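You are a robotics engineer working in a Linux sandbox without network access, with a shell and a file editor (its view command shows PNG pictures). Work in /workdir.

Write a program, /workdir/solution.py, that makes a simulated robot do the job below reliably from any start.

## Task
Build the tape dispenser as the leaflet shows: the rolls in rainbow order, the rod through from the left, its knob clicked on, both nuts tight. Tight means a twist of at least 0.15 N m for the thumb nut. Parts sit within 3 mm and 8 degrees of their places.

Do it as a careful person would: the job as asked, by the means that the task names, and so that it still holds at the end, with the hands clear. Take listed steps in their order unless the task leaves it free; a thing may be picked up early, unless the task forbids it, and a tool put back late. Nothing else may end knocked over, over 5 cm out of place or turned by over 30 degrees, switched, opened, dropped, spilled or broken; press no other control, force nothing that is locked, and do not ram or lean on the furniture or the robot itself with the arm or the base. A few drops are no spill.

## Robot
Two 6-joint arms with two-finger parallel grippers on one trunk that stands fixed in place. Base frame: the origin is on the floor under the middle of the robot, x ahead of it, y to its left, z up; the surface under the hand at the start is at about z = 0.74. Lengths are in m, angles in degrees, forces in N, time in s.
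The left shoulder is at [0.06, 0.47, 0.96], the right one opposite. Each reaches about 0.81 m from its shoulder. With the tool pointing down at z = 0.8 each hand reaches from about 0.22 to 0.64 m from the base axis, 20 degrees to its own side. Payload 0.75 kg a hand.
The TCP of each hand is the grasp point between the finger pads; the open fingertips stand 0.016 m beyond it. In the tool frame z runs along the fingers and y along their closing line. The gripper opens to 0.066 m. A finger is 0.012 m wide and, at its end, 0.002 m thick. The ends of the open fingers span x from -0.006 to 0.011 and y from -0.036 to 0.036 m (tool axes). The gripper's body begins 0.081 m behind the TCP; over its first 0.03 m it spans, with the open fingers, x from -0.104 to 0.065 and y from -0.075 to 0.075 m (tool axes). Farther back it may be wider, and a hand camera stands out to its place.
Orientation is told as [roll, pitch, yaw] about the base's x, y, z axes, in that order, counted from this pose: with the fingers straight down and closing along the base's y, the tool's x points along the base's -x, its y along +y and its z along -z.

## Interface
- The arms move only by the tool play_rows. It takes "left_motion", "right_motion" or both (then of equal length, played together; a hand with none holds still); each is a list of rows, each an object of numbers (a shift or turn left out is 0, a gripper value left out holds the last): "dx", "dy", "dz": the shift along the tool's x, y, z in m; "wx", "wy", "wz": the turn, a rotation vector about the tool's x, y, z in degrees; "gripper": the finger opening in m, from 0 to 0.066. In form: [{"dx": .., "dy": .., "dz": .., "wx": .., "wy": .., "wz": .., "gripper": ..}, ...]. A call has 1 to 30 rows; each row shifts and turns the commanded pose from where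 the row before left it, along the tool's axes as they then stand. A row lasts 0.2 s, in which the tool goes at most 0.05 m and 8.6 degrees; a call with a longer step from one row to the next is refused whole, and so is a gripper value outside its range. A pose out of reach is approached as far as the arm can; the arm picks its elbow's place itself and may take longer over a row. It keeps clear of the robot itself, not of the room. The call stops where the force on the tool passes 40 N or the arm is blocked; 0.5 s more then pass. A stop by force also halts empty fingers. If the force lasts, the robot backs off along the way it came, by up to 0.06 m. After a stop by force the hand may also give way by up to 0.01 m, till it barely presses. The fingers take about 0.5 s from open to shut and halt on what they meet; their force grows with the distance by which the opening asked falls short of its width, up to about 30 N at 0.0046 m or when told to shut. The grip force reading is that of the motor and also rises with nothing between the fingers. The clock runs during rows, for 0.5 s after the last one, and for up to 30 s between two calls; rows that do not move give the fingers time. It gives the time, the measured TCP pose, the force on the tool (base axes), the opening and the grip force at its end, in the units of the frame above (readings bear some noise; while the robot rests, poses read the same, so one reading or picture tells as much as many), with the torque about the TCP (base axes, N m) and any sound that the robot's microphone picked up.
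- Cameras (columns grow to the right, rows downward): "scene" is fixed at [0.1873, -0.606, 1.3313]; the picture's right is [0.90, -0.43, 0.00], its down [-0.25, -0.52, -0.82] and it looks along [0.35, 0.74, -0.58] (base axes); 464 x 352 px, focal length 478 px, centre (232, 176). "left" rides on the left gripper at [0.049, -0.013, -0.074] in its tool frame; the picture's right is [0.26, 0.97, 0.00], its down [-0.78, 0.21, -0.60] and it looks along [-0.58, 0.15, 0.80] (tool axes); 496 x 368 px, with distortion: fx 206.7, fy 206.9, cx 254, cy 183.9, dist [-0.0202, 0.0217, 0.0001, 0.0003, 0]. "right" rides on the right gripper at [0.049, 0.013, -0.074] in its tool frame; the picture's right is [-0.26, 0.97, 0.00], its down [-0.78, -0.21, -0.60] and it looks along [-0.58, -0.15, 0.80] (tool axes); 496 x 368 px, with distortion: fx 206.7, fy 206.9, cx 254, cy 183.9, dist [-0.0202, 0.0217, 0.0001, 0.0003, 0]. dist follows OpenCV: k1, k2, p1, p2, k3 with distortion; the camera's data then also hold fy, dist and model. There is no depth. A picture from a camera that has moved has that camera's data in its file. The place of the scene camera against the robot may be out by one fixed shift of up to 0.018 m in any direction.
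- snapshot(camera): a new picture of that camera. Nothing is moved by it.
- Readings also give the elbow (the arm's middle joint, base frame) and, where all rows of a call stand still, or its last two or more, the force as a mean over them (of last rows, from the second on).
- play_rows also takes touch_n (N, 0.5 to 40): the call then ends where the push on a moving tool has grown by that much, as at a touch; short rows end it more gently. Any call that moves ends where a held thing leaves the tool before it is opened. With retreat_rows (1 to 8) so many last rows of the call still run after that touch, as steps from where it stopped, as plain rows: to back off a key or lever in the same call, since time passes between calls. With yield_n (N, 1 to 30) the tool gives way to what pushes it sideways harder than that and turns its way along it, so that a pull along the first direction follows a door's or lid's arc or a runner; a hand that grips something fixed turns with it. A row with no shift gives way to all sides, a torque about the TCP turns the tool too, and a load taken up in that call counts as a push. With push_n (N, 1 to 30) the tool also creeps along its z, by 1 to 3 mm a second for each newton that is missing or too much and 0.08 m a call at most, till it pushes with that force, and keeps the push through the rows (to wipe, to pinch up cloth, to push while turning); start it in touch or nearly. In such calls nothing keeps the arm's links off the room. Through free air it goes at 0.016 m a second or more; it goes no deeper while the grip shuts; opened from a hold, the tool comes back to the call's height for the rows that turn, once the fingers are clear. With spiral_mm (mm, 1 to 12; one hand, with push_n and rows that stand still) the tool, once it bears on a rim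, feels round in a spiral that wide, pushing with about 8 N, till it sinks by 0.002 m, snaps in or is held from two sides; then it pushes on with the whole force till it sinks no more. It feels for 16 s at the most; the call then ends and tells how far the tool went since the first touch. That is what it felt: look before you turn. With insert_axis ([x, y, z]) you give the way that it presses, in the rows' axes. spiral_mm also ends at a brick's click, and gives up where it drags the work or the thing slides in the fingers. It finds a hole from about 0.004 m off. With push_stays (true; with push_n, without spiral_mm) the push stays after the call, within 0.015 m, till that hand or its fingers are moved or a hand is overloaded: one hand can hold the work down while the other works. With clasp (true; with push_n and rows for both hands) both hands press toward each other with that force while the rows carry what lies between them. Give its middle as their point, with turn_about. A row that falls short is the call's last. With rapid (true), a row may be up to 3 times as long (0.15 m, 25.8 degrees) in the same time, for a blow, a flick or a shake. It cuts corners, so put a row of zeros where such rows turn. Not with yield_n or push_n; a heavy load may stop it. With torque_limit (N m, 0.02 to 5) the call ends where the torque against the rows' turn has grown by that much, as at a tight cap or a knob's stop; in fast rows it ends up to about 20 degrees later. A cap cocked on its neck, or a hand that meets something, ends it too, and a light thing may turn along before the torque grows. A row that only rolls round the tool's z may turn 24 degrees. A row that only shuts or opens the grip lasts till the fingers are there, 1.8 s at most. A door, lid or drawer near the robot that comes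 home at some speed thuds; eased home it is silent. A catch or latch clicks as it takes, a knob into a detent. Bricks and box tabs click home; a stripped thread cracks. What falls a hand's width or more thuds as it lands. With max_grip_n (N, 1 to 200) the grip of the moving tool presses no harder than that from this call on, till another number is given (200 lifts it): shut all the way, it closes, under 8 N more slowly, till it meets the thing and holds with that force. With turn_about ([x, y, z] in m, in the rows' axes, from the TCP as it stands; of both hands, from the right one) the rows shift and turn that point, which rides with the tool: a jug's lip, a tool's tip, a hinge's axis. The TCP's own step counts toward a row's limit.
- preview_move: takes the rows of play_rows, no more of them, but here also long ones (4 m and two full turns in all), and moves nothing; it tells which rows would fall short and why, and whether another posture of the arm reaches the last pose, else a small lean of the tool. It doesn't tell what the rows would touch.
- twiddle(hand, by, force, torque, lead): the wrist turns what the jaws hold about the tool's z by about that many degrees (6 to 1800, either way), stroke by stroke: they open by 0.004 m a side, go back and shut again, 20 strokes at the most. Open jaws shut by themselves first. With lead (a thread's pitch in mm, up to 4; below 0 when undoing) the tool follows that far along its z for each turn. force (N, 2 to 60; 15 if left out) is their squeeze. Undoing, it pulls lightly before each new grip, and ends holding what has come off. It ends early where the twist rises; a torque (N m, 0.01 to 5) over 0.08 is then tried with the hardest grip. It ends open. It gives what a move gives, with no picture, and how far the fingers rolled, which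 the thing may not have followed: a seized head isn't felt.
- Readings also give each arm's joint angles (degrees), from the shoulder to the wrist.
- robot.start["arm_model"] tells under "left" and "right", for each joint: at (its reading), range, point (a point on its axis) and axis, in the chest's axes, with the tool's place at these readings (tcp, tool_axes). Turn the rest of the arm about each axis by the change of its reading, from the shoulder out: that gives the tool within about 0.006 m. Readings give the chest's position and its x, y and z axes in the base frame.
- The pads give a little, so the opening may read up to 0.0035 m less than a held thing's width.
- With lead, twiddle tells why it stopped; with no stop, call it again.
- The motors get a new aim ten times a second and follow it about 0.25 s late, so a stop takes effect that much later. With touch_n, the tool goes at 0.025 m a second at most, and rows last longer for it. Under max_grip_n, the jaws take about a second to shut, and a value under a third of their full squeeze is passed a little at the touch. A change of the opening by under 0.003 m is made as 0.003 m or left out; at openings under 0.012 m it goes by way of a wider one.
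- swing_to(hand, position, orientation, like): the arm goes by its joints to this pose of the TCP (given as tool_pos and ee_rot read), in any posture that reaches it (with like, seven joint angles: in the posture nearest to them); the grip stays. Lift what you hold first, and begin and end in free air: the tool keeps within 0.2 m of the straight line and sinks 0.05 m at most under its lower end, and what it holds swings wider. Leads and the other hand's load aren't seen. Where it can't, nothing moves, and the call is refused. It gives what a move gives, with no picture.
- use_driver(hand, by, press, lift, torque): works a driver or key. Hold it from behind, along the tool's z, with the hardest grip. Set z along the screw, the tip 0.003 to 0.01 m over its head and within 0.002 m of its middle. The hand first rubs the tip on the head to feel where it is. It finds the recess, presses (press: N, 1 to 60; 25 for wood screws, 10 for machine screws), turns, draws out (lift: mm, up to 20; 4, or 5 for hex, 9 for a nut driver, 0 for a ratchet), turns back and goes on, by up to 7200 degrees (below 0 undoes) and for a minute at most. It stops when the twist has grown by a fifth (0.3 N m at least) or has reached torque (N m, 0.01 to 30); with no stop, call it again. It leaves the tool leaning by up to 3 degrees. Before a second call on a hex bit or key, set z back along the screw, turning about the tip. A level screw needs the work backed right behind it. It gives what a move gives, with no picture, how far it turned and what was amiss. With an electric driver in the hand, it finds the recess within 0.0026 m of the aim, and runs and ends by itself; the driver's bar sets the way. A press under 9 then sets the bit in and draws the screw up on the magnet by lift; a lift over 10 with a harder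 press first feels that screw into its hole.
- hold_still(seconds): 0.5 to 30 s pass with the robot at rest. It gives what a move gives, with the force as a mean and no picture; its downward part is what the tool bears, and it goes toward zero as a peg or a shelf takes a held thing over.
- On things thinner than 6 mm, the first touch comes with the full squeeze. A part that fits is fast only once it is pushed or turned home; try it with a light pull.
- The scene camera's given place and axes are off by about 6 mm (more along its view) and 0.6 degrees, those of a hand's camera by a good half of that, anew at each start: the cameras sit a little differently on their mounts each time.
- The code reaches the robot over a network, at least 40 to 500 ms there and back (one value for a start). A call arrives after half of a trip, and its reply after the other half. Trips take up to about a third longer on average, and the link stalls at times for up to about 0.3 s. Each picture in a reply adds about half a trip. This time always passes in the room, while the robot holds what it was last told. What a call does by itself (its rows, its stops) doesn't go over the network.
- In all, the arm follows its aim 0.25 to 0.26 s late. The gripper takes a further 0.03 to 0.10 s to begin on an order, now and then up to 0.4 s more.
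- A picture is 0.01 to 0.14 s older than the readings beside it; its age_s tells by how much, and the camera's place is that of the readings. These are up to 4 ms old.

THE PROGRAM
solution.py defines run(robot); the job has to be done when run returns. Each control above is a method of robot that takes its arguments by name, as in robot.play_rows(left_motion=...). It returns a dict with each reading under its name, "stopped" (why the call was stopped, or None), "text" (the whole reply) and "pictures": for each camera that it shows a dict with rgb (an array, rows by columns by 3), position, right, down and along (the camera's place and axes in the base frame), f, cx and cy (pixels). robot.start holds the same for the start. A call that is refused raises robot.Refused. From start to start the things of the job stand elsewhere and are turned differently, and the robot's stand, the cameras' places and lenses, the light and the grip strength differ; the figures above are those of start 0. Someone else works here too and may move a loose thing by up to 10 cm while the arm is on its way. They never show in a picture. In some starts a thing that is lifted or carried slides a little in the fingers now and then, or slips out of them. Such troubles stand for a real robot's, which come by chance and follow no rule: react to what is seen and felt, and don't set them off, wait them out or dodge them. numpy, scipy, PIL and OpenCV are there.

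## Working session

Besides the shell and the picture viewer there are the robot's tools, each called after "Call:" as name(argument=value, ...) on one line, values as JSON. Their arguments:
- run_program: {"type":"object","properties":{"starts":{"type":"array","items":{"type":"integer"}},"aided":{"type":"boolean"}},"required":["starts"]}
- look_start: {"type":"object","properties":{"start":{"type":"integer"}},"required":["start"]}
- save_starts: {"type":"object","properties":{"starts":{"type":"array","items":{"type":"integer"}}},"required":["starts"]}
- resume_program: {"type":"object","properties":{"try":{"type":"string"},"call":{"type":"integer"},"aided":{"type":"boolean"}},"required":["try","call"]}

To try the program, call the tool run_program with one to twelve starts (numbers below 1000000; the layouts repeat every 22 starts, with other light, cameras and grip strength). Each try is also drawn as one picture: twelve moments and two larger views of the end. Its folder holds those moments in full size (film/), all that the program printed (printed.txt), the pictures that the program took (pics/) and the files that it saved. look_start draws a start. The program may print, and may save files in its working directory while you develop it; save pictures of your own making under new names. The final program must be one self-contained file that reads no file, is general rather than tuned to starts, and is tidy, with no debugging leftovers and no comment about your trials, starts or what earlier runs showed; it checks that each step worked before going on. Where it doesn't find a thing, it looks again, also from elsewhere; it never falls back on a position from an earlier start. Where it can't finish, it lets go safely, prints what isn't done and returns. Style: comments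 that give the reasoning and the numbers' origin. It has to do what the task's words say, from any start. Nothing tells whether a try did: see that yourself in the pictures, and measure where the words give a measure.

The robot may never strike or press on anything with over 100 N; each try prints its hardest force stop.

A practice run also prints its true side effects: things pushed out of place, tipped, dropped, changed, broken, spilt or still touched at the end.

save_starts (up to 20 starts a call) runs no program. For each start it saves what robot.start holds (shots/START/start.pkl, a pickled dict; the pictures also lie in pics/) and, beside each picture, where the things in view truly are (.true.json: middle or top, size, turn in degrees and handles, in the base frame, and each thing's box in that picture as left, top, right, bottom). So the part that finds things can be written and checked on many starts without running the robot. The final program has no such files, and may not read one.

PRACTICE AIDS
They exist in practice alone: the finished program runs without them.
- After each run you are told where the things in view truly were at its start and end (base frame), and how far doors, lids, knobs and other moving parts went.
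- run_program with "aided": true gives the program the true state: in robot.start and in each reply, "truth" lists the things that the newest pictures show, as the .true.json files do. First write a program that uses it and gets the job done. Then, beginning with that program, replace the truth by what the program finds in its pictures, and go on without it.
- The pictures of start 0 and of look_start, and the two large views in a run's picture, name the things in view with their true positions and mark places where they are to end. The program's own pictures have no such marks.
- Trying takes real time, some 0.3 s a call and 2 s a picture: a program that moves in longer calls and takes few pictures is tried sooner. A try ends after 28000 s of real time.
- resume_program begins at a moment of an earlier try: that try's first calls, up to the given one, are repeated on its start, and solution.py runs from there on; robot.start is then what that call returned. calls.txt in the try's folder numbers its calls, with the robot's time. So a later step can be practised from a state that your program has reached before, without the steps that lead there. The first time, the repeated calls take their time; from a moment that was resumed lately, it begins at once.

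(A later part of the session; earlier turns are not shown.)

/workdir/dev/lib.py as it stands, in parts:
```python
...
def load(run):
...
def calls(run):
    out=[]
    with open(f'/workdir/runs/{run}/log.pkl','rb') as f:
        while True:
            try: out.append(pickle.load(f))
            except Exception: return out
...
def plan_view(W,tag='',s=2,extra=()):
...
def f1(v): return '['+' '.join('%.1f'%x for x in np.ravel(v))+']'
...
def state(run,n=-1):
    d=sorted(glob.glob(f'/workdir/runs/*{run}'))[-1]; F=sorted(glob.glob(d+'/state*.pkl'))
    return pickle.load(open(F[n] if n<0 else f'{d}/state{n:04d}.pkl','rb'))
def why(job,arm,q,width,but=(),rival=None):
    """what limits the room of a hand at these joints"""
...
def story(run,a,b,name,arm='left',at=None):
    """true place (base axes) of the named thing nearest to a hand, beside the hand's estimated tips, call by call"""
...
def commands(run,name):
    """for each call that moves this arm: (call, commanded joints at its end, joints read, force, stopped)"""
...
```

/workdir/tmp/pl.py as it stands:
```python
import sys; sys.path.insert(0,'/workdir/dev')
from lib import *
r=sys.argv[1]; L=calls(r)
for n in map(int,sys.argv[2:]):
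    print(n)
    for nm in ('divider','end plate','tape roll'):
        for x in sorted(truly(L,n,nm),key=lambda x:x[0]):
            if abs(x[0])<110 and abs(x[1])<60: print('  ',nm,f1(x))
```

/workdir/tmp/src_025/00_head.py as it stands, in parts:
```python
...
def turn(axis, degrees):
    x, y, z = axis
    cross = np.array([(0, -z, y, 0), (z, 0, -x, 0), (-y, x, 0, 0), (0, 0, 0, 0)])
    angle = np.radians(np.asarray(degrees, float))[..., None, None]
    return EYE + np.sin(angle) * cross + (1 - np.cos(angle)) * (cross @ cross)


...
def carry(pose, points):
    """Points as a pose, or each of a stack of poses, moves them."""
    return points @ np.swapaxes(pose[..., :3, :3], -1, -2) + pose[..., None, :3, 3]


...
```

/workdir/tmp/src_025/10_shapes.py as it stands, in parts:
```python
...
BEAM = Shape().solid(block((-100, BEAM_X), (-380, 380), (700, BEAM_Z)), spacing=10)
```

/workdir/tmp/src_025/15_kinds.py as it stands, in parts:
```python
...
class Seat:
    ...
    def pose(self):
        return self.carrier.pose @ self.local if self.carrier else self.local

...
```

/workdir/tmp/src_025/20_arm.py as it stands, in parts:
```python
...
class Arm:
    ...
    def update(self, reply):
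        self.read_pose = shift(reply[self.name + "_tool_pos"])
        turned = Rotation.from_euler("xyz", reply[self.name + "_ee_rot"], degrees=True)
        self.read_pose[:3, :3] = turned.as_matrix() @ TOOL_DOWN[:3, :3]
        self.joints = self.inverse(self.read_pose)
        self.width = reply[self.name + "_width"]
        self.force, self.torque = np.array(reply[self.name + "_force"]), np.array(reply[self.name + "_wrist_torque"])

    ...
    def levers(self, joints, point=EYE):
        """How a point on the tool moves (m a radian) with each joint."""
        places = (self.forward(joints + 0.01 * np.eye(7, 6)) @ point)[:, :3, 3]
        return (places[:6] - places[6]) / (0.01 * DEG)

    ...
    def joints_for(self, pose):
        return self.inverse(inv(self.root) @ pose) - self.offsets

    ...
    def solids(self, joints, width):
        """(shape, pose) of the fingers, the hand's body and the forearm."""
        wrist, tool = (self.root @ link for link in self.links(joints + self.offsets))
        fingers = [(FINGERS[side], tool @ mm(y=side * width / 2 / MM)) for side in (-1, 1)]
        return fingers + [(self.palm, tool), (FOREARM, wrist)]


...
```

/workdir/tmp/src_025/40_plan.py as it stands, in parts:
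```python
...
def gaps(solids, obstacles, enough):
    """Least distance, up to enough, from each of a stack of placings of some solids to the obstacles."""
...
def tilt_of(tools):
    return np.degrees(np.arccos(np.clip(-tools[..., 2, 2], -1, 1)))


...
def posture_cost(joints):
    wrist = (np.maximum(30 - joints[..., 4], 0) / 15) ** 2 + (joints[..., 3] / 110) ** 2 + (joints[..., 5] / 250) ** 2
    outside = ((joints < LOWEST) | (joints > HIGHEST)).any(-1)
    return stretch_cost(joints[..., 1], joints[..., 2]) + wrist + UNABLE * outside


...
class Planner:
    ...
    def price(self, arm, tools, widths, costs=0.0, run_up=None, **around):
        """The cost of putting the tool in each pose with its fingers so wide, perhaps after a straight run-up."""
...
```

```bash
cd /workdir && R=025 W=130 ./p 65 290 450 | cut -c1-120 | head -60; R=025 W=130 ./q 65 890 1400 | grep -v "feed\|gone\|STATE\|pushed\|squeeze" | head -50
```

```text
#292 see lr base 0.88/495 d0.1,0.1 | yellow 0.81/98 d0.3,1.2
#292 feed 0 aim [0.0 0.0 0.0] start [-0.1 -0.5 -0.8]
#295 see lr base 0.89/515 d0.2,0.0 | yellow 0.83/86 d0.2,0.8
#295 gone [-0.6 0.1 -8.7] [-7.4 11.1 5.4]
#300 see lr base 0.90/722 d0.2,0.0 | yellow 0.96/96 d0.4,0.4 | green r 0.92/92 d0.2,0.8 | orange 0.86/87 d0.7,0.9
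#300 rests yellow roll [0.1 -0.2 0.3 -0.0 -0.3 -0.2]
#300 == STATE t=599 cpu=77 mem=229
#300 fetch divider right 5.5 lean 30 to base [26.0 24.0 33.0]
#303 see r plate r 0.94/434 d0.3,0.1 | divider 1.00/36 d0.4,0.5
#309 grip divider [-0.9 0.6 -0.0 0.0 -1.2 -0.1] width 3.0 of 4
#315 see lr base 0.87/862 d0.2,0.0 | divider 0.94/105 d1.0,0.3
#318 see lr base 0.90/942 d0.4,0.1 | divider 0.95/100 d0.4,0.6
#322 see lr base 0.88/1001 d0.1,0.0 | divider 0.86/94 d0.2,0.6
#323 feed 0 aim [0.0 0.0 0.0] start [0.2 0.4 0.1]
#324 gone [-0.4 0.8 -9.0] [1.5 0.4 5.5]
#325 plate [-0.2 -0.3 1.1 -0.2 -0.2 -0.1]
#327 see lr base 0.87/962 d0.2,0.1 | divider 0.94/72 d0.5,0.7
#327 plate [-0.4 -0.7 1.2 -0.7 0.2 0.2]
#332 see lr base 0.87/1050 d0.0,0.0 | divider 0.97/88 d0.4,0.3 | blue ro 0.86/63 d0.1,0.2 | green r 0.83/66 d1.9,0.8
#332 rests divider [-0.1 -0.3 0.2 0.0 -0.3 0.2]
#332 == STATE t=670 cpu=80 mem=229
#332 fetch divider left 5.4 lean 30 to base [-26.0 24.0 33.0]
#334 see l plate r 0.94/281 d0.2,0.1 | divider 1.00/24 d0.3,0.4
#338 grip divider [-0.1 0.1 -0.2 0.3 -0.1 0.0] width 3.0 of 4
#347 see lr base 0.87/536 d0.2,0.0 | divider 0.95/78 d0.8,0.5
#350 see lr base 0.91/668 d0.3,0.0 | divider 0.93/75 d1.2,0.7
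#354 see lr base 0.88/693 d0.2,0.0 | divider 0.90/61 d0.8,0.6
#355 feed 0 aim [0.0 0.0 0.0] start [0.1 0.8 -0.5]
#356 gone [0.9 0.7 -3.9] [-1.0 -1.5 10.0]
#363 feed 1 aim [0.0 -0.0 0.0] start [0.1 -0.4 0.8]
#364 gone [1.5 0.3 0.7] [-0.6 0.9 13.4]
#369 feed 2 aim [-0.4 -0.3 0.0] start [-0.7 -0.2 0.4]
#370 gone [1.4 1.0 -0.3] [-0.3 2.3 11.1]
#373 see lr base 0.89/684 d0.4,0.0 | divider 0.91/54 d0.4,1.0
#375 feed 3 aim [0.1 0.7 0.0] start [-0.1 0.3 -0.1]
#376 gone [2.1 1.1 -0.8] [2.1 -9.1 12.8]
#378 feed 4 aim [0.5 -0.8 0.0] start [0.7 -0.5 0.2]
#379 gone [1.1 -0.7 -2.2] [1.8 -7.3 7.1]
#387 feed 5 aim [-1.0 0.3 0.0] start [-3.3 -0.7 -0.0]
#388 gone [-3.8 -0.6 -0.9] [-3.2 7.3 6.8]
#391 see lr base 0.89/675 d0.3,0.1 | divider 0.84/63 d0.5,0.6
#398 feed 6 aim [1.0 0.6 0.0] start [-0.5 -0.1 1.1]
#399 gone [-1.4 -0.6 -1.6] [-1.9 5.1 7.6]
#401 feed 7 aim [-0.4 -1.2 0.0] start [-0.6 -1.9 0.9]
#402 gone [-1.3 -1.7 -1.4] [0.6 -6.4 6.1]
#410 feed 8 aim [-0.5 1.3 0.0] start [-1.6 0.8 1.4]
#411 gone [-2.2 0.9 -1.4] [-3.2 7.1 7.5]
#414 see lr base 0.89/690 d0.2,0.0 | divider 0.90/61 d0.7,0.7
#421 feed 9 aim [1.3 -0.6 0.0] start [-0.3 -2.2 1.1]
#422 gone [-0.8 -2.4 -1.4] [-2.2 7.4 4.9]
#430 feed 10 aim [-1.5 -0.5 0.0] start [-3.2 -1.5 0.8]
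#438 feed 11 aim [0.0 0.0 0.0] start [0.7 0.1 5.3]
#439 gone [0.5 -1.1 -3.7] [-1.7 0.9 3.9]
Looking again: the divider does not go home
#439 == STATE trouble t=846 cpu=85 mem=229
#446 see lr base 0.87/543 d0.4,0.1 | divider 0.88/77 d0.2,0.3
#449 see lr base 0.90/670 d0.2,0.0 | divider 0.95/75 d0.8,1.2
#935 fetch divider left 35.3 lean 20 to None [240.0 90.0 742.0]
#947 grip divider [-0.5 -1.3 0.6 -0.1 0.5 0.2] width 17.0 of 20
#960 rests divider [-0.4 -0.8 -3.6 -0.3 0.0 -0.6]
#960 fetch divider right 21.8 lean 20 to None [450.0 -90.0 742.0]
#969 grip divider [-0.8 0.6 1.0 0.4 0.5 -0.0] width 17.0 of 20
#982 rests divider [0.2 -1.1 -0.2 0.6 0.5 -0.2]
#982 fetch divider right 15.3 lean 50 to base [52.0 24.0 33.0]
#996 grip divider [2.5 1.8 2.1 -0.5 -0.7 -0.2] width 49.2 of 50
#1023 plate [0.5 -1.6 3.8 0.2 -0.3 0.1]
#1025 plate [-0.0 0.2 4.2 -0.1 -1.1 0.2]
#1030 rests divider [0.1 0.3 -0.1 0.0 -0.3 0.2]
#1030 fetch divider right 4.2 lean 30 to base [-26.0 24.0 33.0]
#1038 grip divider [0.2 -0.6 0.3 -0.3 0.5 -0.0] width 3.0 of 4
#1057 plate [0.6 0.7 0.9 -0.4 -0.4 -0.1]
#1059 plate [0.8 0.4 0.6 -0.0 -0.3 0.4]
#1064 rests divider [0.3 -0.0 -0.0 0.0 -0.3 0.2]
#1064 fetch divider left 3.7 lean 30 to base [-52.0 24.0 33.0]
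#1069 grip divider [0.0 -0.1 -0.0 0.0 0.2 0.5] width 3.0 of 4
#1093 plate [0.6 0.7 5.2 -0.1 -0.1 -0.3]
#1095 plate [0.7 1.5 5.4 -0.0 -0.3 -0.5]
#1100 rests divider [0.0 0.4 -0.1 -0.2 0.1 0.2]
#1100 fetch divider right 3.0 lean 20 to base [0.0 24.0 33.0]
#1109 grip divider [0.6 0.0 0.3 -0.1 -0.3 0.4] width 3.0 of 4
#1132 plate [0.1 -0.2 0.6 -0.4 -0.2 0.1]
#1134 plate [0.3 -0.1 0.4 -0.2 -0.6 0.4]
#1139 rests divider [0.3 -0.1 -0.0 0.0 -0.3 0.2]
#1139 fetch end plate left 1.0 lean 20 to base [-80.5 24.0 33.0]
#1146 grip end plate [-0.1 -0.6 -0.3 0.1 0.1 0.4] width 7.8 of 9
#1170 plate [0.0 -1.2 4.9 0.2 -0.1 -0.2]
#1172 plate [0.0 -0.3 5.2 0.3 -0.3 -0.5]
#1177 rests end plate [-0.0 -0.4 -0.3 0.1 -0.0 -0.7]
#1177 fetch end plate right 0.6 lean 20 to base [80.5 24.0 33.0]
#1184 grip end plate [1.2 -0.1 0.6 0.0 0.2 -0.1] width 7.8 of 9
#1200 plate [-0.6 0.1 3.0 0.0 0.1 0.0]
#1202 plate [-0.6 -1.1 3.1 -0.1 0.5 -0.2]
#1207 rests end plate [-0.1 -0.5 -0.0 -0.0 0.4 -0.2]
#1207 fetch rod left 2.4 lean 28 to base [-4.0 24.0 33.0]
#1215 grip rod [-0.5 0.5 0.0 0.6 -0.2 0.0] width 20.4 of 22
#1277 rests rod [-0.0 -1.0 0.2 0.0 -1.2 0.5]
#1297 fetch knob left 11.6 lean 20 to None [300.0 30.0 751.0]
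#1304 grip knob [-0.5 -0.2 -0.2 -0.2 -0.2 -0.1] width 21.1 of 22
#1317 rests knob [-0.1 -1.5 0.7 -0.0 -0.6 -0.6]
#1317 fetch knob right 0.9 lean 14 to base [95.0 24.0 33.0]
#1324 grip knob [-0.2 -0.2 -0.6 0.1 0.1 0.0] width 20.7 of 22
#1332 LOW rod 0.00/0 [-0.4 0.1 0.2 -0.0 0.6 -0.3]
#1336 LOW rod 0.00/0 [0.1 -0.0 0.9 0.0 0.0 0.0]
 #1352 play_rows {'heard': 'snap'}
#1361 rests knob [0.4 0.3 -0.2 0.0 -0.2 -0.2]
#1361 fetch bar right 1.4 lean 20 to base [0.0 -42.0 34.0]
#1367 grip bar [-0.3 0.4 -0.0 -0.1 -0.1 0.2] width 0.0 of 18
```

```bash
cd /workdir && ./v 025_start65 60 354 373 && python tmp/pl.py 025_start65 355 356 364 376 399 | cut -c1-220; python - <<'E'
import sys; sys.path.insert(0,'dev')
from lib import *
story('025_start65',353,400,'divider','left',354)
L=calls('025_start65'); A=Arm('left',L[0]['r']); A.update(L[356]['r']); print(A.joints)
E
```

```text
355
   divider [-27.6 24.0 46.0 1.0 9.0]
   divider [25.7 25.0 32.0 0.0 0.0]
   tape roll [-65.7 23.8 31.0 0.0 7.0]
   tape roll [-40.0 24.0 31.0 0.0 61.0]
   tape roll [-13.3 24.5 31.0 0.0 9.0]
   tape roll [11.4 24.5 31.0 3.0 87.0]
   tape roll [39.3 24.2 31.0 0.0 16.0]
   tape roll [64.0 24.2 31.0 0.0 8.0]
356
   divider [-26.7 24.3 43.0 1.0 9.0]
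   divider [25.7 25.0 32.0 0.0 0.0]
   tape roll [-65.7 23.8 31.0 0.0 7.0]
   tape roll [-40.0 24.0 31.0 0.0 61.0]
   tape roll [-13.3 24.5 31.0 0.0 9.0]
   tape roll [11.4 24.5 31.0 3.0 87.0]
   tape roll [39.3 24.2 31.0 0.0 16.0]
   tape roll [64.0 24.2 31.0 0.0 8.0]
364
   divider [-25.2 22.6 48.0 1.0 11.0]
   divider [25.7 25.0 32.0 0.0 0.0]
   tape roll [-65.7 23.8 31.0 0.0 6.0]
   tape roll [-40.0 24.0 31.0 0.0 61.0]
   tape roll [-13.3 24.5 31.0 0.0 9.0]
   tape roll [12.4 24.7 31.0 2.0 86.0]
   tape roll [40.3 24.5 31.0 0.0 16.0]
   tape roll [65.0 24.5 31.0 0.0 8.0]
376
   divider [-25.2 22.6 47.0 1.0 10.0]
   divider [25.7 25.0 32.0 0.0 0.0]
   tape roll [-65.7 23.8 31.0 0.0 6.0]
   tape roll [-40.0 24.0 31.0 0.0 61.0]
   tape roll [-13.3 24.5 31.0 0.0 9.0]
   tape roll [12.4 24.7 31.0 2.0 86.0]
   tape roll [40.3 24.5 31.0 0.0 16.0]
   tape roll [64.0 24.2 31.0 0.0 7.0]
399
   divider [-29.3 22.6 45.0 1.0 6.0]
   divider [25.7 25.0 32.0 0.0 0.0]
   tape roll [-66.7 23.6 31.0 0.0 6.0]
   tape roll [-41.0 23.8 31.0 0.0 60.0]
   tape roll [-13.3 24.5 31.0 0.0 8.0]
   tape roll [12.4 24.7 31.0 1.0 86.0]
   tape roll [39.1 25.2 31.0 0.0 16.0]
   tape roll [63.8 25.2 31.0 0.0 7.0]
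355 [-27.6 24.0 46.0 1.0 9.0] tips [-22.5 23.8 69.2] z [ 0.00  0.63] w 3.0 [-1.9 4.7 0.9] base [317.0 -115.0] -104.0
356 [-26.7 24.3 43.0 1.0 9.0] tips [-21.8 23.7 65.8] z [ 0.01  0.63] w 3.0 [-1.0 -1.5 10.0] base [317.0 -115.0] -104.0
357 [-26.9 21.1 45.0 1.0 9.0] tips [-21.4 21.2 67.2] z [-0.00  0.63] w 3.0 [3.9 -12.9 5.0] base [317.0 -115.0] -104.0
358 [-26.4 23.3 46.0 1.0 10.0] tips [-21.4 22.6 68.6] z [ 0.00  0.64] w 3.0 [2.5 -9.9 1.1] base [317.0 -115.0] -104.0
359 [-26.9 25.2 48.0 1.0 11.0] tips [-21.4 24.6 70.7] z [-0.00  0.65] w 3.0 [-1.7 4.3 0.5] base [317.0 -115.0] -104.0
360 [-26.7 24.3 47.0 1.0 10.0] tips [-21.4 24.1 68.9] z [ 0.00  0.65] w 3.0 [4.1 -16.4 -0.2] base [317.0 -115.0] -104.0
361 [-26.7 24.3 47.0 1.0 10.0] tips [-21.2 24.2 69.0] z [ 0.00  0.65] w 3.0 [-2.2 13.5 0.7] base [317.0 -115.0] -104.0
362 [-27.4 23.1 49.0 1.0 11.0] tips [-21.8 22.2 71.6] z [-0.01  0.65] w 3.0 [-4.4 19.4 1.3] base [317.0 -115.0] -104.0
363 [-26.2 22.3 49.0 1.0 10.0] tips [-21.5 21.6 70.8] z [-0.01  0.65] w 3.0 [3.6 -14.6 2.5] base [317.0 -115.0] -104.0
364 [-25.2 22.6 48.0 1.0 11.0] tips [-20.3 22.1 70.7] z [-0.00  0.65] w 3.0 [-0.6 0.9 13.4] base [317.0 -115.0] -104.0
365 [-26.7 24.3 47.0 1.0 9.0] tips [-21.5 23.8 69.1] z [-0.00  0.64] w 3.0 [0.9 -5.2 5.1] base [317.0 -115.0] -104.0
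366 [-26.7 24.3 46.0 0.0 9.0] tips [-21.3 23.5 68.6] z [-0.00  0.63] w 3.0 [-5.0 16.6 0.4] base [317.0 -115.0] -104.0
367 [-28.6 23.8 47.0 1.0 9.0] tips [-23.2 23.2 69.1] z [-0.01  0.63] w 3.0 [1.9 -5.1 1.3] base [317.0 -115.0] -104.0
368 [-26.9 21.1 47.0 1.0 10.0] tips [-21.3 21.1 69.5] z [-0.01  0.64] w 3.0 [2.2 -6.8 0.3] base [317.0 -115.0] -104.0
369 [-26.4 23.3 48.0 1.0 10.0] tips [-21.7 22.1 70.3] z [-0.01  0.64] w 3.0 [-0.4 5.1 0.3] base [317.0 -115.0] -104.0
370 [-25.5 23.5 47.0 0.0 10.0] tips [-19.9 22.9 69.7] z [-0.00  0.65] w 3.0 [-0.3 2.3 11.1] base [317.0 -115.0] -104.0
371 [-28.1 21.8 46.0 1.0 9.0] tips [-23.3 21.6 68.8] z [-0.00  0.63] w 3.0 [1.0 -7.8 4.4] base [317.0 -115.0] -104.0
374 [-28.1 21.8 47.0 1.0 10.0] tips [-22.9 21.6 69.6] z [-0.00  0.64] w 3.0 [2.0 -7.0 0.1] base [317.0 -115.0] -104.0
375 [-28.1 21.8 48.0 2.0 10.0] tips [-22.8 21.9 69.9] z [-0.00  0.64] w 3.0 [-0.7 3.4 0.1] base [317.0 -115.0] -104.0
376 [-25.2 22.6 47.0 1.0 10.0] tips [-21.0 22.5 69.3] z [ 0.00  0.65] w 3.0 [2.1 -9.1 12.8] base [317.0 -115.0] -104.0
377 [-26.9 21.1 46.0 1.0 9.0] tips [-22.0 21.5 68.4] z [-0.02  0.62] w 3.0 [-0.8 1.0 4.4] base [317.0 -115.0] -104.0
378 [-26.2 22.3 47.0 1.0 9.0] tips [-20.9 21.8 70.0] z [-0.01  0.63] w 3.0 [-0.5 5.9 1.0] base [317.0 -115.0] -104.0
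379 [-25.9 21.4 45.0 1.0 9.0] tips [-20.8 21.4 67.7] z [-0.01  0.64] w 3.0 [1.8 -7.3 7.1] base [317.0 -115.0] -104.0
380 [-29.3 22.6 52.0 1.0 9.0] tips [-24.0 22.4 74.7] z [-0.02  0.63] w 3.0 [-0.6 2.0 2.9] base [317.0 -115.0] -104.0
381 [-30.5 23.3 47.0 1.0 7.0] tips [-24.9 24.2 69.3] z [-0.00  0.60] w 3.0 [2.0 -10.4 -1.8] base [317.0 -115.0] -104.0
382 [-30.5 23.3 47.0 1.0 7.0] tips [-25.0 24.2 69.3] z [-0.00  0.60] w 3.0 [2.9 -11.7 -2.2] base [317.0 -115.0] -104.0
383 [-30.5 23.3 47.0 1.0 7.0] tips [-25.0 24.3 69.4] z [-0.00  0.60] w 3.0 [2.6 -8.2 -2.8] base [317.0 -115.0] -104.0
384 [-30.5 23.3 46.0 1.0 7.0] tips [-25.8 23.9 68.4] z [-0.00  0.59] w 3.0 [6.2 -21.3 -3.1] base [317.0 -115.0] -104.0
385 [-30.5 23.3 46.0 1.0 7.0] tips [-25.8 23.9 68.5] z [-0.00  0.59] w 3.0 [2.5 -12.1 -3.2] base [317.0 -115.0] -104.0
386 [-30.5 23.3 46.0 1.0 7.0] tips [-25.6 23.9 68.7] z [-0.00  0.59] w 3.0 [-2.7 8.8 -2.8] base [317.0 -115.0] -104.0
387 [-30.5 23.3 47.0 1.0 7.0] tips [-25.5 24.1 68.9] z [-0.00  0.59] w 3.0 [1.0 -4.5 -2.4] base [317.0 -115.0] -104.0
388 [-31.5 23.1 46.0 1.0 7.0] tips [-26.0 23.9 68.2] z [-0.00  0.60] w 3.0 [-3.2 7.3 6.8] base [317.0 -115.0] -104.0
389 [-27.4 23.1 54.0 1.0 9.0] tips [-22.5 23.4 76.8] z [-0.01  0.63] w 3.0 [2.4 -5.0 4.5] base [317.0 -115.0] -104.0
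392 [-29.3 22.6 48.0 1.0 6.0] tips [-23.7 23.6 70.6] z [ 0.00  0.59] w 3.0 [-2.2 2.8 -2.0] base [317.0 -115.0] -104.0
393 [-28.1 21.8 48.0 1.0 6.0] tips [-23.5 23.4 70.3] z [ 0.00  0.59] w 3.0 [3.5 -16.5 -3.3] base [317.0 -115.0] -104.0
394 [-29.3 22.6 48.0 1.0 6.0] tips [-24.2 24.1 70.5] z [ 0.00  0.59] w 3.0 [1.3 -5.6 -3.0] base [317.0 -115.0] -104.0
395 [-29.6 23.5 48.0 1.0 6.0] tips [-24.1 24.3 70.8] z [ 0.00  0.59] w 3.0 [1.3 -2.3 -2.9] base [317.0 -115.0] -104.0
396 [-28.4 22.8 48.0 1.0 6.0] tips [-23.9 24.1 70.3] z [ 0.00  0.59] w 3.0 [0.2 0.7 -2.8] base [317.0 -115.0] -104.0
397 [-28.4 22.8 48.0 1.0 6.0] tips [-23.8 24.2 70.6] z [ 0.01  0.59] w 3.0 [-0.4 4.7 -2.2] base [317.0 -115.0] -104.0
398 [-28.4 22.8 48.0 1.0 6.0] tips [-23.5 24.4 70.6] z [ 0.01  0.59] w 3.0 [-1.1 7.1 -2.9] base [317.0 -115.0] -104.0
399 [-29.3 22.6 45.0 1.0 6.0] tips [-24.3 24.0 67.9] z [ 0.01  0.59] w 3.0 [-1.9 5.1 7.6] base [317.0 -115.0] -104.0
[ 73.89  54.76  58.26 -44.96  55.93 -96.52]
```

View /workdir/tmp/a.png

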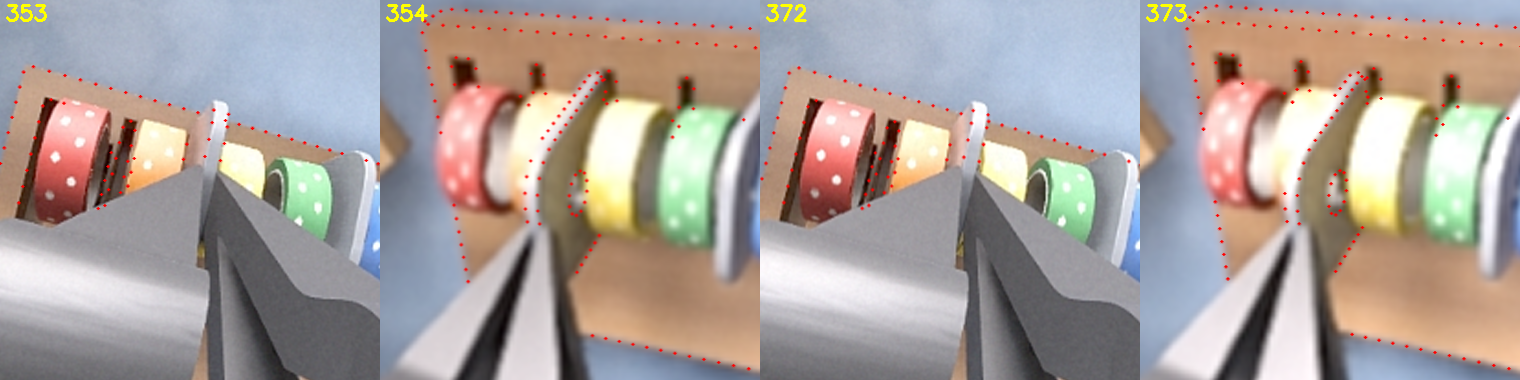

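```bash
cd /workdir && cat > tmp/fr.py <<'E'
import sys; sys.path.insert(0,'dev')
from lib import *
D=[]
for d in sorted(glob.glob('runs/025_start*')):
    run=d.split('/')[1]; L=calls(run)
    for name in('left','right'):
        A,C=commands(run,name); ok=False; prev=None
        stops={n for n,l in enumerate(L) if l['r'].get('stopped') or 'out of reach' in l['r'].get('text','')}
        last=0
        for n,c,q,F,st,rows,t in C:
            if any(last<k<=n for k in stops): ok=False
            if L[n]['name']=='swing_to' and not st: ok=True
            last=n
            if prev is not None and ok and rows>1:
                sag,fr=A.lag(q); D.append((run,name,n,q,q-prev,c-q-sag,fr,-A.levers(q)[1,2],F))
            prev=q
pickle.dump(D,open('tmp/fr.pkl','wb'))
E
time python tmp/fr.py; cat > tmp/fr2.py <<'E'
import pickle,numpy as np
D=pickle.load(open('tmp/fr.pkl','rb'))
for j in(1,):
  print('joint',j,' (median lead going + / going -) by lever')
  for run in sorted({d[0] for d in D}):
    for name in('left','right'):
        R=np.array([(d[7],d[4][j],d[5][j],d[6][j]) for d in D if d[0]==run and d[1]==name and abs(d[4][j])>.15])
        o=[]
        for a,b in((.3,.45),(.45,.55),(.55,.62),(.62,.68),(.68,.8)):
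            r=R[(R[:,0]>a)&(R[:,0]<=b)]; p=r[(r[:,1]>0)&(r[:,2]>0)]; m=r[(r[:,1]<0)&(r[:,2]<0)]
            o.append('%5.2f/%5.2f'%(np.median(p[:,2]-p[:,3]),np.median(m[:,2]+m[:,3])) if len(p)>2 and len(m)>2 else ' '*11)
        print(run[9:],name[0],' | '.join(o))
E
python tmp/fr2.py
```

```text
joint 1  (median lead going + / going -) by lever
44 l  0.07/-0.24 | -0.03/-0.15 |  0.06/-0.08 |             |            
44 r -0.02/-0.20 |  0.06/ 0.05 |  0.05/ 0.11 |             |  0.03/ 0.28
55 l -0.00/-0.06 | -0.05/-0.10 | -0.02/-0.02 | -0.10/ 0.25 |            
55 r  0.03/-0.05 |  0.04/-0.20 |  0.02/ 0.05 |             |            
57 l -0.01/-0.10 | -0.07/-0.03 | -0.03/ 0.12 |             |            
57 r  0.08/-0.08 |  0.02/-0.08 |  0.08/-0.11 |             |            
65 l  0.62/ 0.16 |  0.48/ 0.44 |  0.41/ 0.58 | -0.01/ 0.05 |            
65 r -0.03/-0.15 |  0.01/-0.03 |  0.01/ 0.02 |  0.04/ 0.09 |            
66 l  0.05/-0.24 |  0.03/-0.14 |  0.07/ 0.03 |             |            
66 r  0.01/-0.05 | -0.04/ 0.16 |  0.08/ 0.09 |             |            
67 l -0.05/-0.17 |  0.01/-0.14 |  0.03/-0.10 | -0.07/ 0.10 |            
67 r  0.03/-0.15 | -0.11/-0.05 | -0.01/-0.15 |             |            
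68 l  0.07/-0.18 |  0.02/-0.17 |  0.02/-0.03 |  0.04/-0.14 |            
68 r -0.05/-0.11 |  0.04/-0.01 |  0.03/ 0.00 |             |            
70 l -0.01/ 0.15 | -0.06/ 0.18 |  0.00/ 0.15 |  0.05/ 0.16 |            
70 r  0.02/-0.08 | -0.02/-0.13 | -0.15/ 0.05 | -0.01/ 0.09 |            
71 l  0.01/-0.18 | -0.04/-0.19 | -0.01/-0.05 |             |            
71 r  0.01/-0.07 |  0.02/ 0.02 |  0.07/ 0.16 |             |            
72 l -0.00/-0.18 |  0.01/-0.20 |  0.01/-0.05 |  0.02/-0.02 |            
72 r -0.01/-0.05 | -0.12/-0.02 |  0.12/ 0.07 |             |            
73 l -0.01/-0.39 |  0.03/-0.21 |  0.05/-0.15 |  0.13/-0.09 |            
73 r  0.03/-0.18 |  0.04/-0.11 |  0.07/-0.03 |             |            
74 l -0.12/ 0.05 | -0.04/ 0.28 |  0.04/ 0.06 | -0.03/-0.04 |            
74 r  0.10/-0.33 |  0.05/-0.27 |  0.02/-0.20 |             |            
real	0m12.944s
user	0m12.628s
sys	0m0.209s
```

```bash
cd /workdir && python - <<'E'
import sys; sys.path.insert(0,'dev')
from lib import *
A,C=commands('025_start65','left'); L=calls('025_start65'); prev=None
for n,c,q,F,st,rows,t in C:
    sag,fr=A.lag(q)
    if 300<n<380: print(n,rows,'dq',(q-prev)[1:3],'lead',(c-q-sag),'fr',fr[1:3],f1(F),L[n]['name'][:5],st or '')
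    prev=q
for n in (332,439,556): a=state('025_start65',n).arms[0]; print(n,a.trim,a.in_step)
print([(n,l['name']) for n,l in enumerate(L[:900]) if l['name']=='swing_to' or l['r'].get('stopped') or 'reach' in l['r'].get('text','')])
E
```

```text
301 30 dq [-73.86  55.08] lead [-0.01 -0.46  0.29 -0.15  0.16  0.28] fr [ 0.63  0.45] [11.5 -2.1 3.0] play_ 
313 22 dq [ 50.39 -21.64] lead [ 0.06  1.24 -0.54  0.04  0.02 -0.23] fr [ 1.11  0.45] [-7.4 9.4 3.2] play_ 
316 28 dq [  7.94 -29.37] lead [-0.00  1.21  0.13 -0.11 -0.08  0.07] fr [ 1.24  0.45] [1.8 -5.9 5.0] play_ 
333 29 dq [-1.35 24.14] lead [ 0.12  0.88 -0.12 -0.08  0.09 -0.10] fr [ 0.89  0.45] [4.6 -2.7 4.2] play_ 
335 5 dq [ 2.36 -0.46] lead [ 0.14  1.25 -0.12 -0.20 -0.32 -0.52] fr [ 0.90  0.45] [-7.2 6.0 8.9] play_ 
336 3 dq [ 0.62 -0.12] lead [ 0.11  0.84  0.01 -0.14  0.14  0.02] fr [ 0.89  0.45] [-5.4 3.3 3.2] play_ 
337 5 dq [ 1.27  0.37] lead [-0.17  0.72  0.70  0.22 -0.54 -0.35] fr [ 0.89  0.45] [2.9 -1.7 5.3] play_ 
338 1 dq [-0.06  0.15] lead [-0.15  0.78  0.56  0.14 -0.40 -0.28] fr [ 0.89  0.45] [3.7 -3.7 6.2] play_ 
339 10 dq [-4.94 -1.92] lead [ 0.19 -1.46  0.06 -0.37 -0.08  0.21] fr [ 0.89  0.45] [-1.8 1.4 -8.8] play_ 
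342 30 dq [  3.04 -18.38] lead [ 0.12  0.89 -0.31  0.09 -0.25 -0.32] fr [ 1.05  0.45] [-10.3 14.6 -0.3] play_ 
343 30 dq [ 11.34 -18.18] lead [ 0.35  1.28 -0.63 -0.20  0.05 -0.36] fr [ 1.27  0.45] [-6.1 20.8 1.0] play_ 
344 11 dq [ 4.72  0.96] lead [-0.16  1.04  1.04 -0.33 -0.71  0.69] fr [ 1.29  0.45] [-0.3 -4.8 4.9] play_ 
351 4 dq [ 1.11  0.76] lead [-0.10  0.95  0.97 -0.32 -0.52  0.50] fr [ 1.29  0.45] [0.7 -3.4 4.0] play_ 
352 8 dq [ 3.28  1.48] lead [-0.02  0.98  0.58 -0.18 -0.34  0.14] fr [ 1.29  0.45] [-2.4 4.3 4.7] play_ 
355 3 dq [-0.10  0.14] lead [-0.01  0.69  0.12 -0.11  0.03  0.11] fr [ 1.29  0.45] [-1.9 4.7 0.9] play_ 
356 7 dq [ 0.32  0.10] lead [-0.05  1.78  0.43 -0.41 -0.40  0.58] fr [ 1.29  0.45] [-1.0 -1.5 10.0] play_ 
357 5 dq [-0.01 -0.27] lead [-0.01  1.17  0.07  0.10  0.07 -0.30] fr [ 1.29  0.45] [3.9 -12.9 5.0] play_ 
358 3 dq [-0.08  0.19] lead [-0.05  0.67 -0.13 -0.22  0.28  0.11] fr [ 1.29  0.45] [2.5 -9.9 1.1] play_ 
359 3 dq [ 0.04 -0.17] lead [-0.05  0.54  0.06  0.20 -0.06 -0.29] fr [ 1.29  0.45] [-1.7 4.3 0.5] play_ 
360 3 dq [ 0.01  0.14] lead [ 0.07  0.54 -0.09  0.22  0.27 -0.35] fr [ 1.29  0.45] [4.1 -16.4 -0.2] play_ 
361 3 dq [ 0.04 -0.11] lead [ 0.08  0.51 -0.01  0.16  0.04  0.01] fr [ 1.29  0.45] [-2.2 13.5 0.7] play_ 
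362 3 dq [-0.12 -0.13] lead [ 0.17  0.62  0.12 -0.25 -0.12  0.68] fr [ 1.29  0.45] [-4.4 19.4 1.3] play_ 
363 3 dq [ 0.09 -0.08] lead [ 0.07  0.50  0.20  0.42 -0.19 -0.17] fr [ 1.29  0.45] [3.6 -14.6 2.5] play_ 
364 8 dq [-0.05  0.17] lead [ 0.12  2.28  0.37 -0.66 -0.37  1.13] fr [ 1.29  0.45] [-0.6 0.9 13.4] play_ 
365 4 dq [ 0.16 -0.57] lead [-0.11  0.94  0.87 -0.04 -0.23  0.34] fr [ 1.29  0.45] [0.9 -5.2 5.1] play_ 
366 3 dq [ 0.11 -0.17] lead [-0.05  0.49  0.43 -0.21 -0.25  0.37] fr [ 1.29  0.45] [-5.0 16.6 0.4] play_ 
367 3 dq [-0.08  0.11] lead [-0.10  0.55  0.17  0.08 -0.13 -0.04] fr [ 1.29  0.45] [1.9 -5.1 1.3] play_ 
368 3 dq [-0.05  0.17] lead [ 0.05  0.61 -0.02 -0.08 -0.05 -0.09] fr [ 1.29  0.45] [2.2 -6.8 0.3] play_ 
369 3 dq [ 0.03 -0.07] lead [ 0.05  0.55  0.07 -0.20 -0.18  0.07] fr [ 1.29  0.45] [-0.4 5.1 0.3] play_ 
370 7 dq [ 0.12  0.07] lead [ 0.03  2.07  0.45 -0.26 -0.30  0.54] fr [ 1.29  0.45] [-0.3 2.3 11.1] play_ 
371 4 dq [-0.54  0.66] lead [-0.27  1.58 -0.37  0.07 -0.16 -0.10] fr [ 1.29  0.45] [1.0 -7.8 4.4] play_ 
374 3 dq [-0.08  0.32] lead [ 0.22  0.66 -0.50 -0.13  0.08  0.13] fr [ 1.29  0.45] [2.0 -7.0 0.1] play_ 
375 3 dq [ 0.04 -0.06] lead [ 0.08  0.56 -0.13  0.06  0.02  0.18] fr [ 1.29  0.45] [-0.7 3.4 0.1] play_ 
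376 7 dq [ 0.08  0.06] lead [ 0.09  2.06  0.46 -0.49 -0.24  0.77] fr [ 1.29  0.45] [2.1 -9.1 12.8] play_ 
377 5 dq [ 0.83 -2.30] lead [-0.09  1.32  0.10 -0.24 -0.04  0.27] fr [ 1.29  0.45] [-0.8 1.0 4.4] play_ 
378 3 dq [ 0.00  0.03] lead [ 0.13  0.58  0.10  0.03 -0.02  0.09] fr [ 1.29  0.45] [-0.5 5.9 1.0] play_ 
379 7 dq [ 0.07  0.40] lead [ 0.06  2.08  0.13 -0.31 -0.47  0.21] fr [ 1.29  0.45] [1.8 -7.3 7.1] play_ 
332 [ 0.02  0.03 -0.01 -0.06  0.03  0.01] True
439 [ 0.04 -0.05  0.04 -0.08 -0.03  0.07] True
556 [ 0.04 -0.00  0.01 -0.09 -0.07  0.15] True
[(1, 'swing_to'), (2, 'swing_to')]
```

```bash
cd /workdir && python - <<'E'
import sys; sys.path.insert(0,'dev')
from lib import *
J=state('025_start65',439); L=calls('025_start65'); a,b=J.arms
for x in J.arms: x.update(L[364]['r'])
print(why(J,a,a.joints,a.width)); print(f1(b.joints), a.pose)
ex=[(s,M,(0,255,0)) for s,M in a.solids(a.joints,a.width)]+[(s,M,(0,255,255)) for s,M in b.solids(b.joints,b.width)]
im=plan_view(J.world,'',2,ex)
p=[cv2.imread(f'runs/025_start65/looks/{n}.png') for n in (372,373)]
H=max(im.shape[0],736); im=cv2.copyMakeBorder(im,0,H-im.shape[0],0,0,0); r=cv2.copyMakeBorder(np.vstack(p),0,H-736,0,0,0)
cv2.imwrite('tmp/a.png',np.hstack([im,r]))
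for s,M in a.solids(a.joints,a.width)[2:]:
    for h in s.hulls: P=carry(M,h.corners); print(f1(P[P[:,2].argmin()]/MM))
for n in (356,364,370,376): print(L[n]['r']['left_force'],L[n]['r']['left_wrist_torque'],L[n]['r']['right_force'])
E
ls runs/025_start65/film; sed -n '355p;439p;820p' runs/025_start65/calls.txt
```

```text
[74.5 54.7 58.0 -46.5 57.0 -96.1] beam -2.9
[30.6 9.3 104.1 27.9 52.8 -157.4] [[ 0.74 -0.24  0.63  0.33]
 [-0.18 -0.97 -0.16 -0.10]
 [ 0.65  0.00 -0.76  0.82]
 [ 0.00  0.00  0.00  1.00]]
[276.1 -7.0 859.7]
[321.0 -63.0 888.7]
[209.6 -42.4 811.7]
[245.3 -41.6 882.1]
[198.7 -66.0 911.1]
[-1.0, -1.5, 10.0] [0.47, 1.09, 0.17] [3.3, 2.2, -5.4]
[-0.6, 0.9, 13.4] [0.39, 1.88, -0.2] [3.9, 2.5, -2.8]
[-0.3, 2.3, 11.1] [0.34, 1.67, -0.19] [3.6, 2.3, -2.7]
[2.1, -9.1, 12.8] [0.42, 1.82, -0.03] [3.3, 1.2, -2.8]
00_0s.png
01_60s.png
02_200s.png
03_317s.png
04_498s.png
05_770s.png
06_1171s.png
07_1440s.png
08_1775s.png
09_2185s.png
10_2988s.png
11_3465s.png
355 728.8 s play_rows
439 845.9 s play_rows
820 1451.0 s play_rows
```

View /workdir/tmp/a.png

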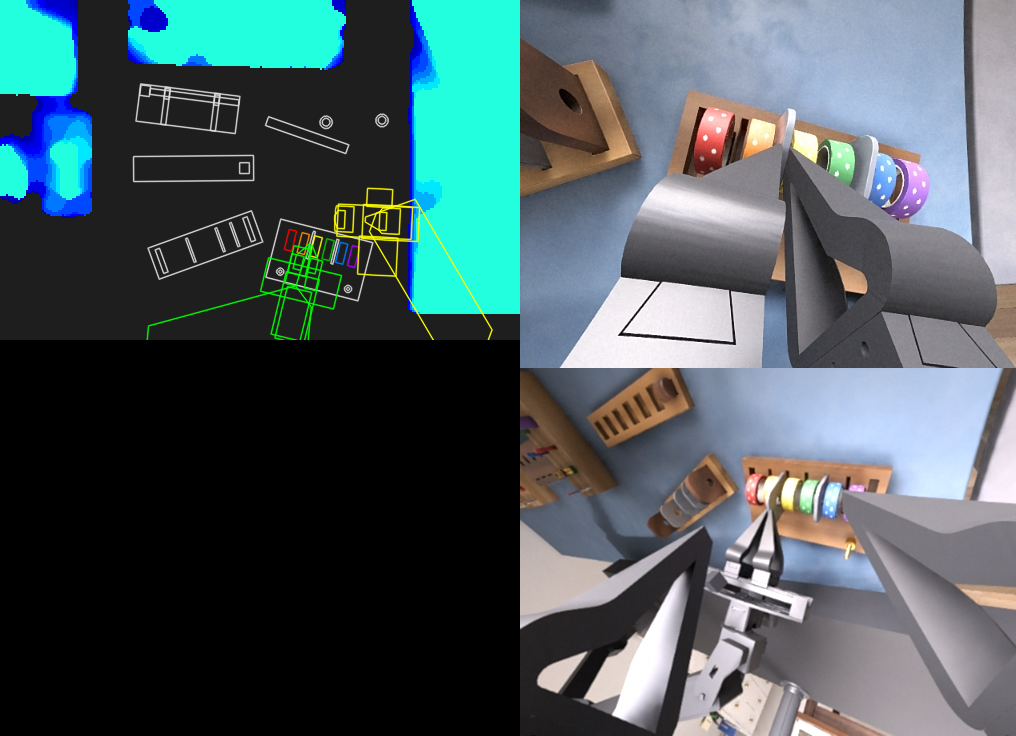

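```bash
cd /workdir && cat > tmp/bm.py <<'E'
import sys; sys.path.insert(0,'dev')
from lib import *
for d in sorted(glob.glob(f'runs/{sys.argv[1]}_start*')):
    run=d.split('/')[1]; L=calls(run); J=state(run); o=[]
    for a in J.arms:
        N=[n for n,l in enumerate(L) if a.name+'_motion' in l['k']]; Q=[];Wd=[]
        for n in N: a.update(L[n]['r']); Q.append(a.joints); Wd.append(a.width)
        S=a.solids(np.array(Q),np.array(Wd)); g=gaps(S,[(BEAM,EYE)],.02)/MM
        t=np.hstack([carry(M,h.corners)[...,2] for s,M in S[2:] for h in s.hulls]).min(1)
        o.append('%s beam %.0f (#%d, %d under 3) table %.0f'%(a.name[0],g.min(),N[g.argmin()],(g<3).sum(),(t.min()-TABLE)/MM))
    print(run,*o)
E
python tmp/bm.py '02[345]'; grep -n "BEAM" src/10_shapes.py; cat runs/025_start65/printed.txt | tail -3; python - <<'E'
import sys; sys.path.insert(0,'dev')
from lib import *
J=state('025_start65',439); a=J.arms[0]; t,seat=J.errand
tools=seat.pose@mm(z=8)@turn(np.cross(Z,Y),np.array([9,0,-9]))@inv(t.local)
print(a.joints_for(tools),J.planner.price(a,tools,a.width),posture_cost(a.joints_for(tools)))
E
```

```text
023_start47 l beam 13 (#102, 0 under 3) table 18 r beam -5 (#810, 4 under 3) table 66
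023_start48 l beam 3 (#840, 1 under 3) table 24 r beam 5 (#1103, 0 under 3) table 34
023_start49 l beam 4 (#215, 0 under 3) table 17 r beam 2 (#505, 2 under 3) table 21
023_start50 l beam 5 (#319, 0 under 3) table 26 r beam 9 (#149, 0 under 3) table 22
023_start52 l beam -11 (#487, 10 under 3) table 15 r beam 19 (#422, 0 under 3) table 37
023_start54 l beam 6 (#600, 0 under 3) table 22 r beam 3 (#154, 0 under 3) table 63
023_start58 l beam 8 (#152, 0 under 3) table 11 r beam 6 (#789, 0 under 3) table 18
023_start59 l beam 12 (#410, 0 under 3) table 28 r beam 9 (#81, 0 under 3) table 19
023_start60 l beam 3 (#636, 0 under 3) table 13 r beam 10 (#689, 0 under 3) table 10
023_start61 l beam 10 (#90, 0 under 3) table 17 r beam 5 (#54, 0 under 3) table 19
023_start62 l beam 7 (#255, 0 under 3) table 20 r beam 13 (#178, 0 under 3) table 33
023_start64 l beam 16 (#874, 0 under 3) table 16 r beam 7 (#71, 0 under 3) table 20
024_start43 l beam 13 (#780, 0 under 3) table 18 r beam 9 (#455, 0 under 3) table 31
024_start44 l beam 3 (#896, 1 under 3) table 61 r beam 5 (#58, 0 under 3) table 9
024_start46 l beam 5 (#478, 0 under 3) table 43 r beam 10 (#656, 0 under 3) table 45
024_start51 l beam 6 (#655, 0 under 3) table 20 r beam 5 (#300, 0 under 3) table 32
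024_start53 l beam 8 (#647, 0 under 3) table 21 r beam 20 (#25, 0 under 3) table 12
024_start55 l beam 14 (#765, 0 under 3) table 20 r beam 8 (#261, 0 under 3) table 60
024_start56 l beam 6 (#336, 0 under 3) table 16 r beam 20 (#25, 0 under 3) table 33
024_start57 l beam 13 (#1204, 0 under 3) table 16 r beam 5 (#1536, 0 under 3) table 39
024_start63 l beam 6 (#276, 0 under 3) table 25 r beam 2 (#507, 1 under 3) table 20
024_start69 l beam 4 (#476, 0 under 3) table 23 r beam 8 (#173, 0 under 3) table 21
024_start76 l beam -10 (#263, 3 under 3) table 19 r beam 16 (#495, 0 under 3) table 20
024_start81 l beam 4 (#326, 0 under 3) table 11 r beam 20 (#25, 0 under 3) table 56
025_start44 l beam 4 (#1233, 0 under 3) table 71 r beam 5 (#389, 0 under 3) table 14
025_start55 l beam 3 (#1069, 0 under 3) table 19 r beam 6 (#351, 0 under 3) table 45
025_start57 l beam 8 (#862, 0 under 3) table 17 r beam 7 (#659, 0 under 3) table 11
025_start65 l beam -7 (#646, 261 under 3) table 19 r beam 1 (#969, 5 under 3) table 10
025_start66 l beam 14 (#873, 0 under 3) table 24 r beam 9 (#535, 0 under 3) table 19
025_start67 l beam 3 (#372, 0 under 3) table 19 r beam 1 (#1049, 6 under 3) table 43
025_start68 l beam 5 (#590, 0 under 3) table 33 r beam 12 (#222, 0 under 3) table 29
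025_start70 l beam 4 (#487, 0 under 3) table 20 r beam 12 (#1073, 0 under 3) table 45
025_start71 l beam -0 (#174, 4 under 3) table 10 r beam 2 (#826, 2 under 3) table 20
025_start72 l beam 8 (#321, 0 under 3) table 26 r beam 7 (#186, 0 under 3) table 18
025_start73 l beam 8 (#335, 0 under 3) table 21 r beam 6 (#260, 0 under 3) table 45
025_start74 l beam 13 (#596, 0 under 3) table 12 r beam 10 (#626, 0 under 3) table 58
232:BEAM_X, BEAM_Z = 185.0, 842.0
233:BEAM = Shape().solid(block((-100, BEAM_X), (-380, 380), (700, BEAM_Z)), spacing=10)
[[  68.71   65.39   30.93  -20.45   75.88 -120.64]
 [  71.40   59.00   46.51  -31.25   64.48 -110.43]
 [  74.02   56.39   55.69  -44.18   58.22  -98.06]] [ 2000.27     3.02  1018.35] [ 2000.27     2.39     0.98]
```

```bash
cd /workdir && R=023 W=110 ./q 47 790 814 | tail -5; echo; R=023 W=110 ./q 52 465 492 | tail -6; echo; R=024 W=110 ./q 76 245 268 | tail -5; echo; R=025 W=110 ./q 71 160 178| tail -4; echo;  R=025 W=110 ./q 67 1040 1052 | tail -3; python - <<'E'
import sys; sys.path.insert(0,'dev')
from lib import *
for run,k,a,b in(('023_start47',1,805,815),('023_start52',0,478,495),('024_start76',0,258,268),('025_start71',1,170,178)):
    L=calls(run); J=state(run); A=J.arms[k]
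    for n in range(a,b):
        if A.name+'_motion' in L[n]['k']:
            A.update(L[n]['r']); S=A.solids(A.joints[None],A.width)
            print(run,n,[round(gaps([s],[(BEAM,EYE)],.03)[0]/MM) for s in S],'tilt %.0f'%tilt_of(A.pose),f1(A.force),f1(A.torque))
E
```

```text
#794 grip knob [0.8 -0.4 1.1 0.1 0.3 -0.2] width 21.0 of 22
#806 LOW base 0.55/137 [-0.1 -0.2 0.0 0.0 0.0 -0.1]
#806 LOW base 0.55/0 [-0.1 -0.2 0.0 0.0 0.0 -0.1]
Looking again: the base is not seen where it was expected
#806 == STATE trouble t=1397 cpu=87 mem=291

#471 gone [1.2 -1.8 -8.7] [-0.7 -0.9 4.9]
#472 plate [0.6 -0.2 3.7 -0.0 -0.1 -0.2]
#474 plate [0.6 -0.0 3.1 -0.0 0.3 0.1]
#479 rests end plate [-0.2 -0.2 -0.5 -0.9 0.4 -0.3]
#479 fetch rod left 6.1 lean 35 to base [-4.0 24.0 33.0]
#484 grip rod [-0.2 0.4 -0.6 -0.0 -0.2 -0.2] width 20.5 of 22

#247 grip divider [0.3 0.2 -0.6 -0.4 -1.0 -0.0] width 3.0 of 4
#262 feed 0 aim [0.0 0.0 0.0] start [-0.1 -0.5 -0.2]
#263 gone [-0.9 -0.9 -9.2] [-0.8 1.9 4.7]
#264 plate [0.4 0.1 3.9 -0.1 0.1 -0.1]
#266 plate [1.0 0.4 3.9 -0.5 -0.0 -0.4]

#170 feed 0 aim [0.0 0.0 0.0] start [0.5 -0.3 0.2]
#173 gone [-0.9 -2.4 -7.8] [-7.8 4.6 6.3]
#178 rests yellow roll [-0.2 -0.0 0.1 -0.0 0.3 0.5]
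#178 fetch violet roll left 0.1 lean 10 to base [65.0 24.0 31.0]

#1044 stroke [1.3 -0.2 0.5 -0.1 -1.2 -0.1] 23.8
 #1047 play_rows {'stopped': 'stopped in row 15 (right hand): the torque grew by the amount asked; the command
#1047 twist 290 q6 12 [0.25, -0.2, -0.03] [-0.9 -0.9 -0.1]
023_start47 809 [30, 23, 23, 30] tilt 33 [-3.8 1.5 -13.2] [-0.1 -0.4 -0.2]
023_start47 810 [30, 4, -5, 30] tilt 33 [4.8 1.1 6.7] [0.2 0.3 0.2]
023_start52 480 [30, 30, 30, 30] tilt 35 [-24.0 12.4 3.1] [-0.1 -0.3 0.1]
023_start52 482 [30, 30, 30, 30] tilt 35 [1.6 -2.2 4.3] [0.1 0.2 -0.1]
023_start52 483 [30, 30, 30, 30] tilt 35 [-19.2 9.4 5.6] [0.2 0.3 -0.2]
023_start52 484 [30, 30, 30, 30] tilt 35 [-15.1 8.1 3.9] [-0.0 0.2 -0.2]
023_start52 485 [30, 30, 30, 30] tilt 35 [20.0 -11.9 -5.5] [-0.1 -0.4 0.2]
023_start52 487 [19, 30, -11, 30] tilt 31 [-0.6 -1.7 3.6] [0.3 -0.1 0.3]
023_start52 491 [20, 30, -3, 30] tilt 30 [-4.9 13.9 3.9] [-0.4 -0.0 -0.2]
023_start52 494 [30, 30, -3, 30] tilt 30 [-2.1 2.9 2.1] [0.2 0.0 0.1]
024_start76 258 [30, 30, 30, 30] tilt 31 [3.2 -12.2 1.0] [0.3 0.1 0.2]
024_start76 259 [30, 30, -3, 30] tilt 30 [0.7 -4.1 4.5] [0.3 0.2 0.2]
024_start76 262 [30, 30, -4, 30] tilt 31 [0.1 -3.6 2.3] [0.1 0.1 0.1]
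024_start76 263 [30, 30, -10, 30] tilt 31 [-0.8 1.9 4.7] [0.3 0.2 0.2]
024_start76 264 [30, 30, 9, 30] tilt 21 [-10.1 23.4 2.1] [-0.3 -0.2 -0.1]
024_start76 267 [30, 30, 9, 30] tilt 21 [-6.1 15.0 1.2] [-0.1 0.1 -0.0]
```

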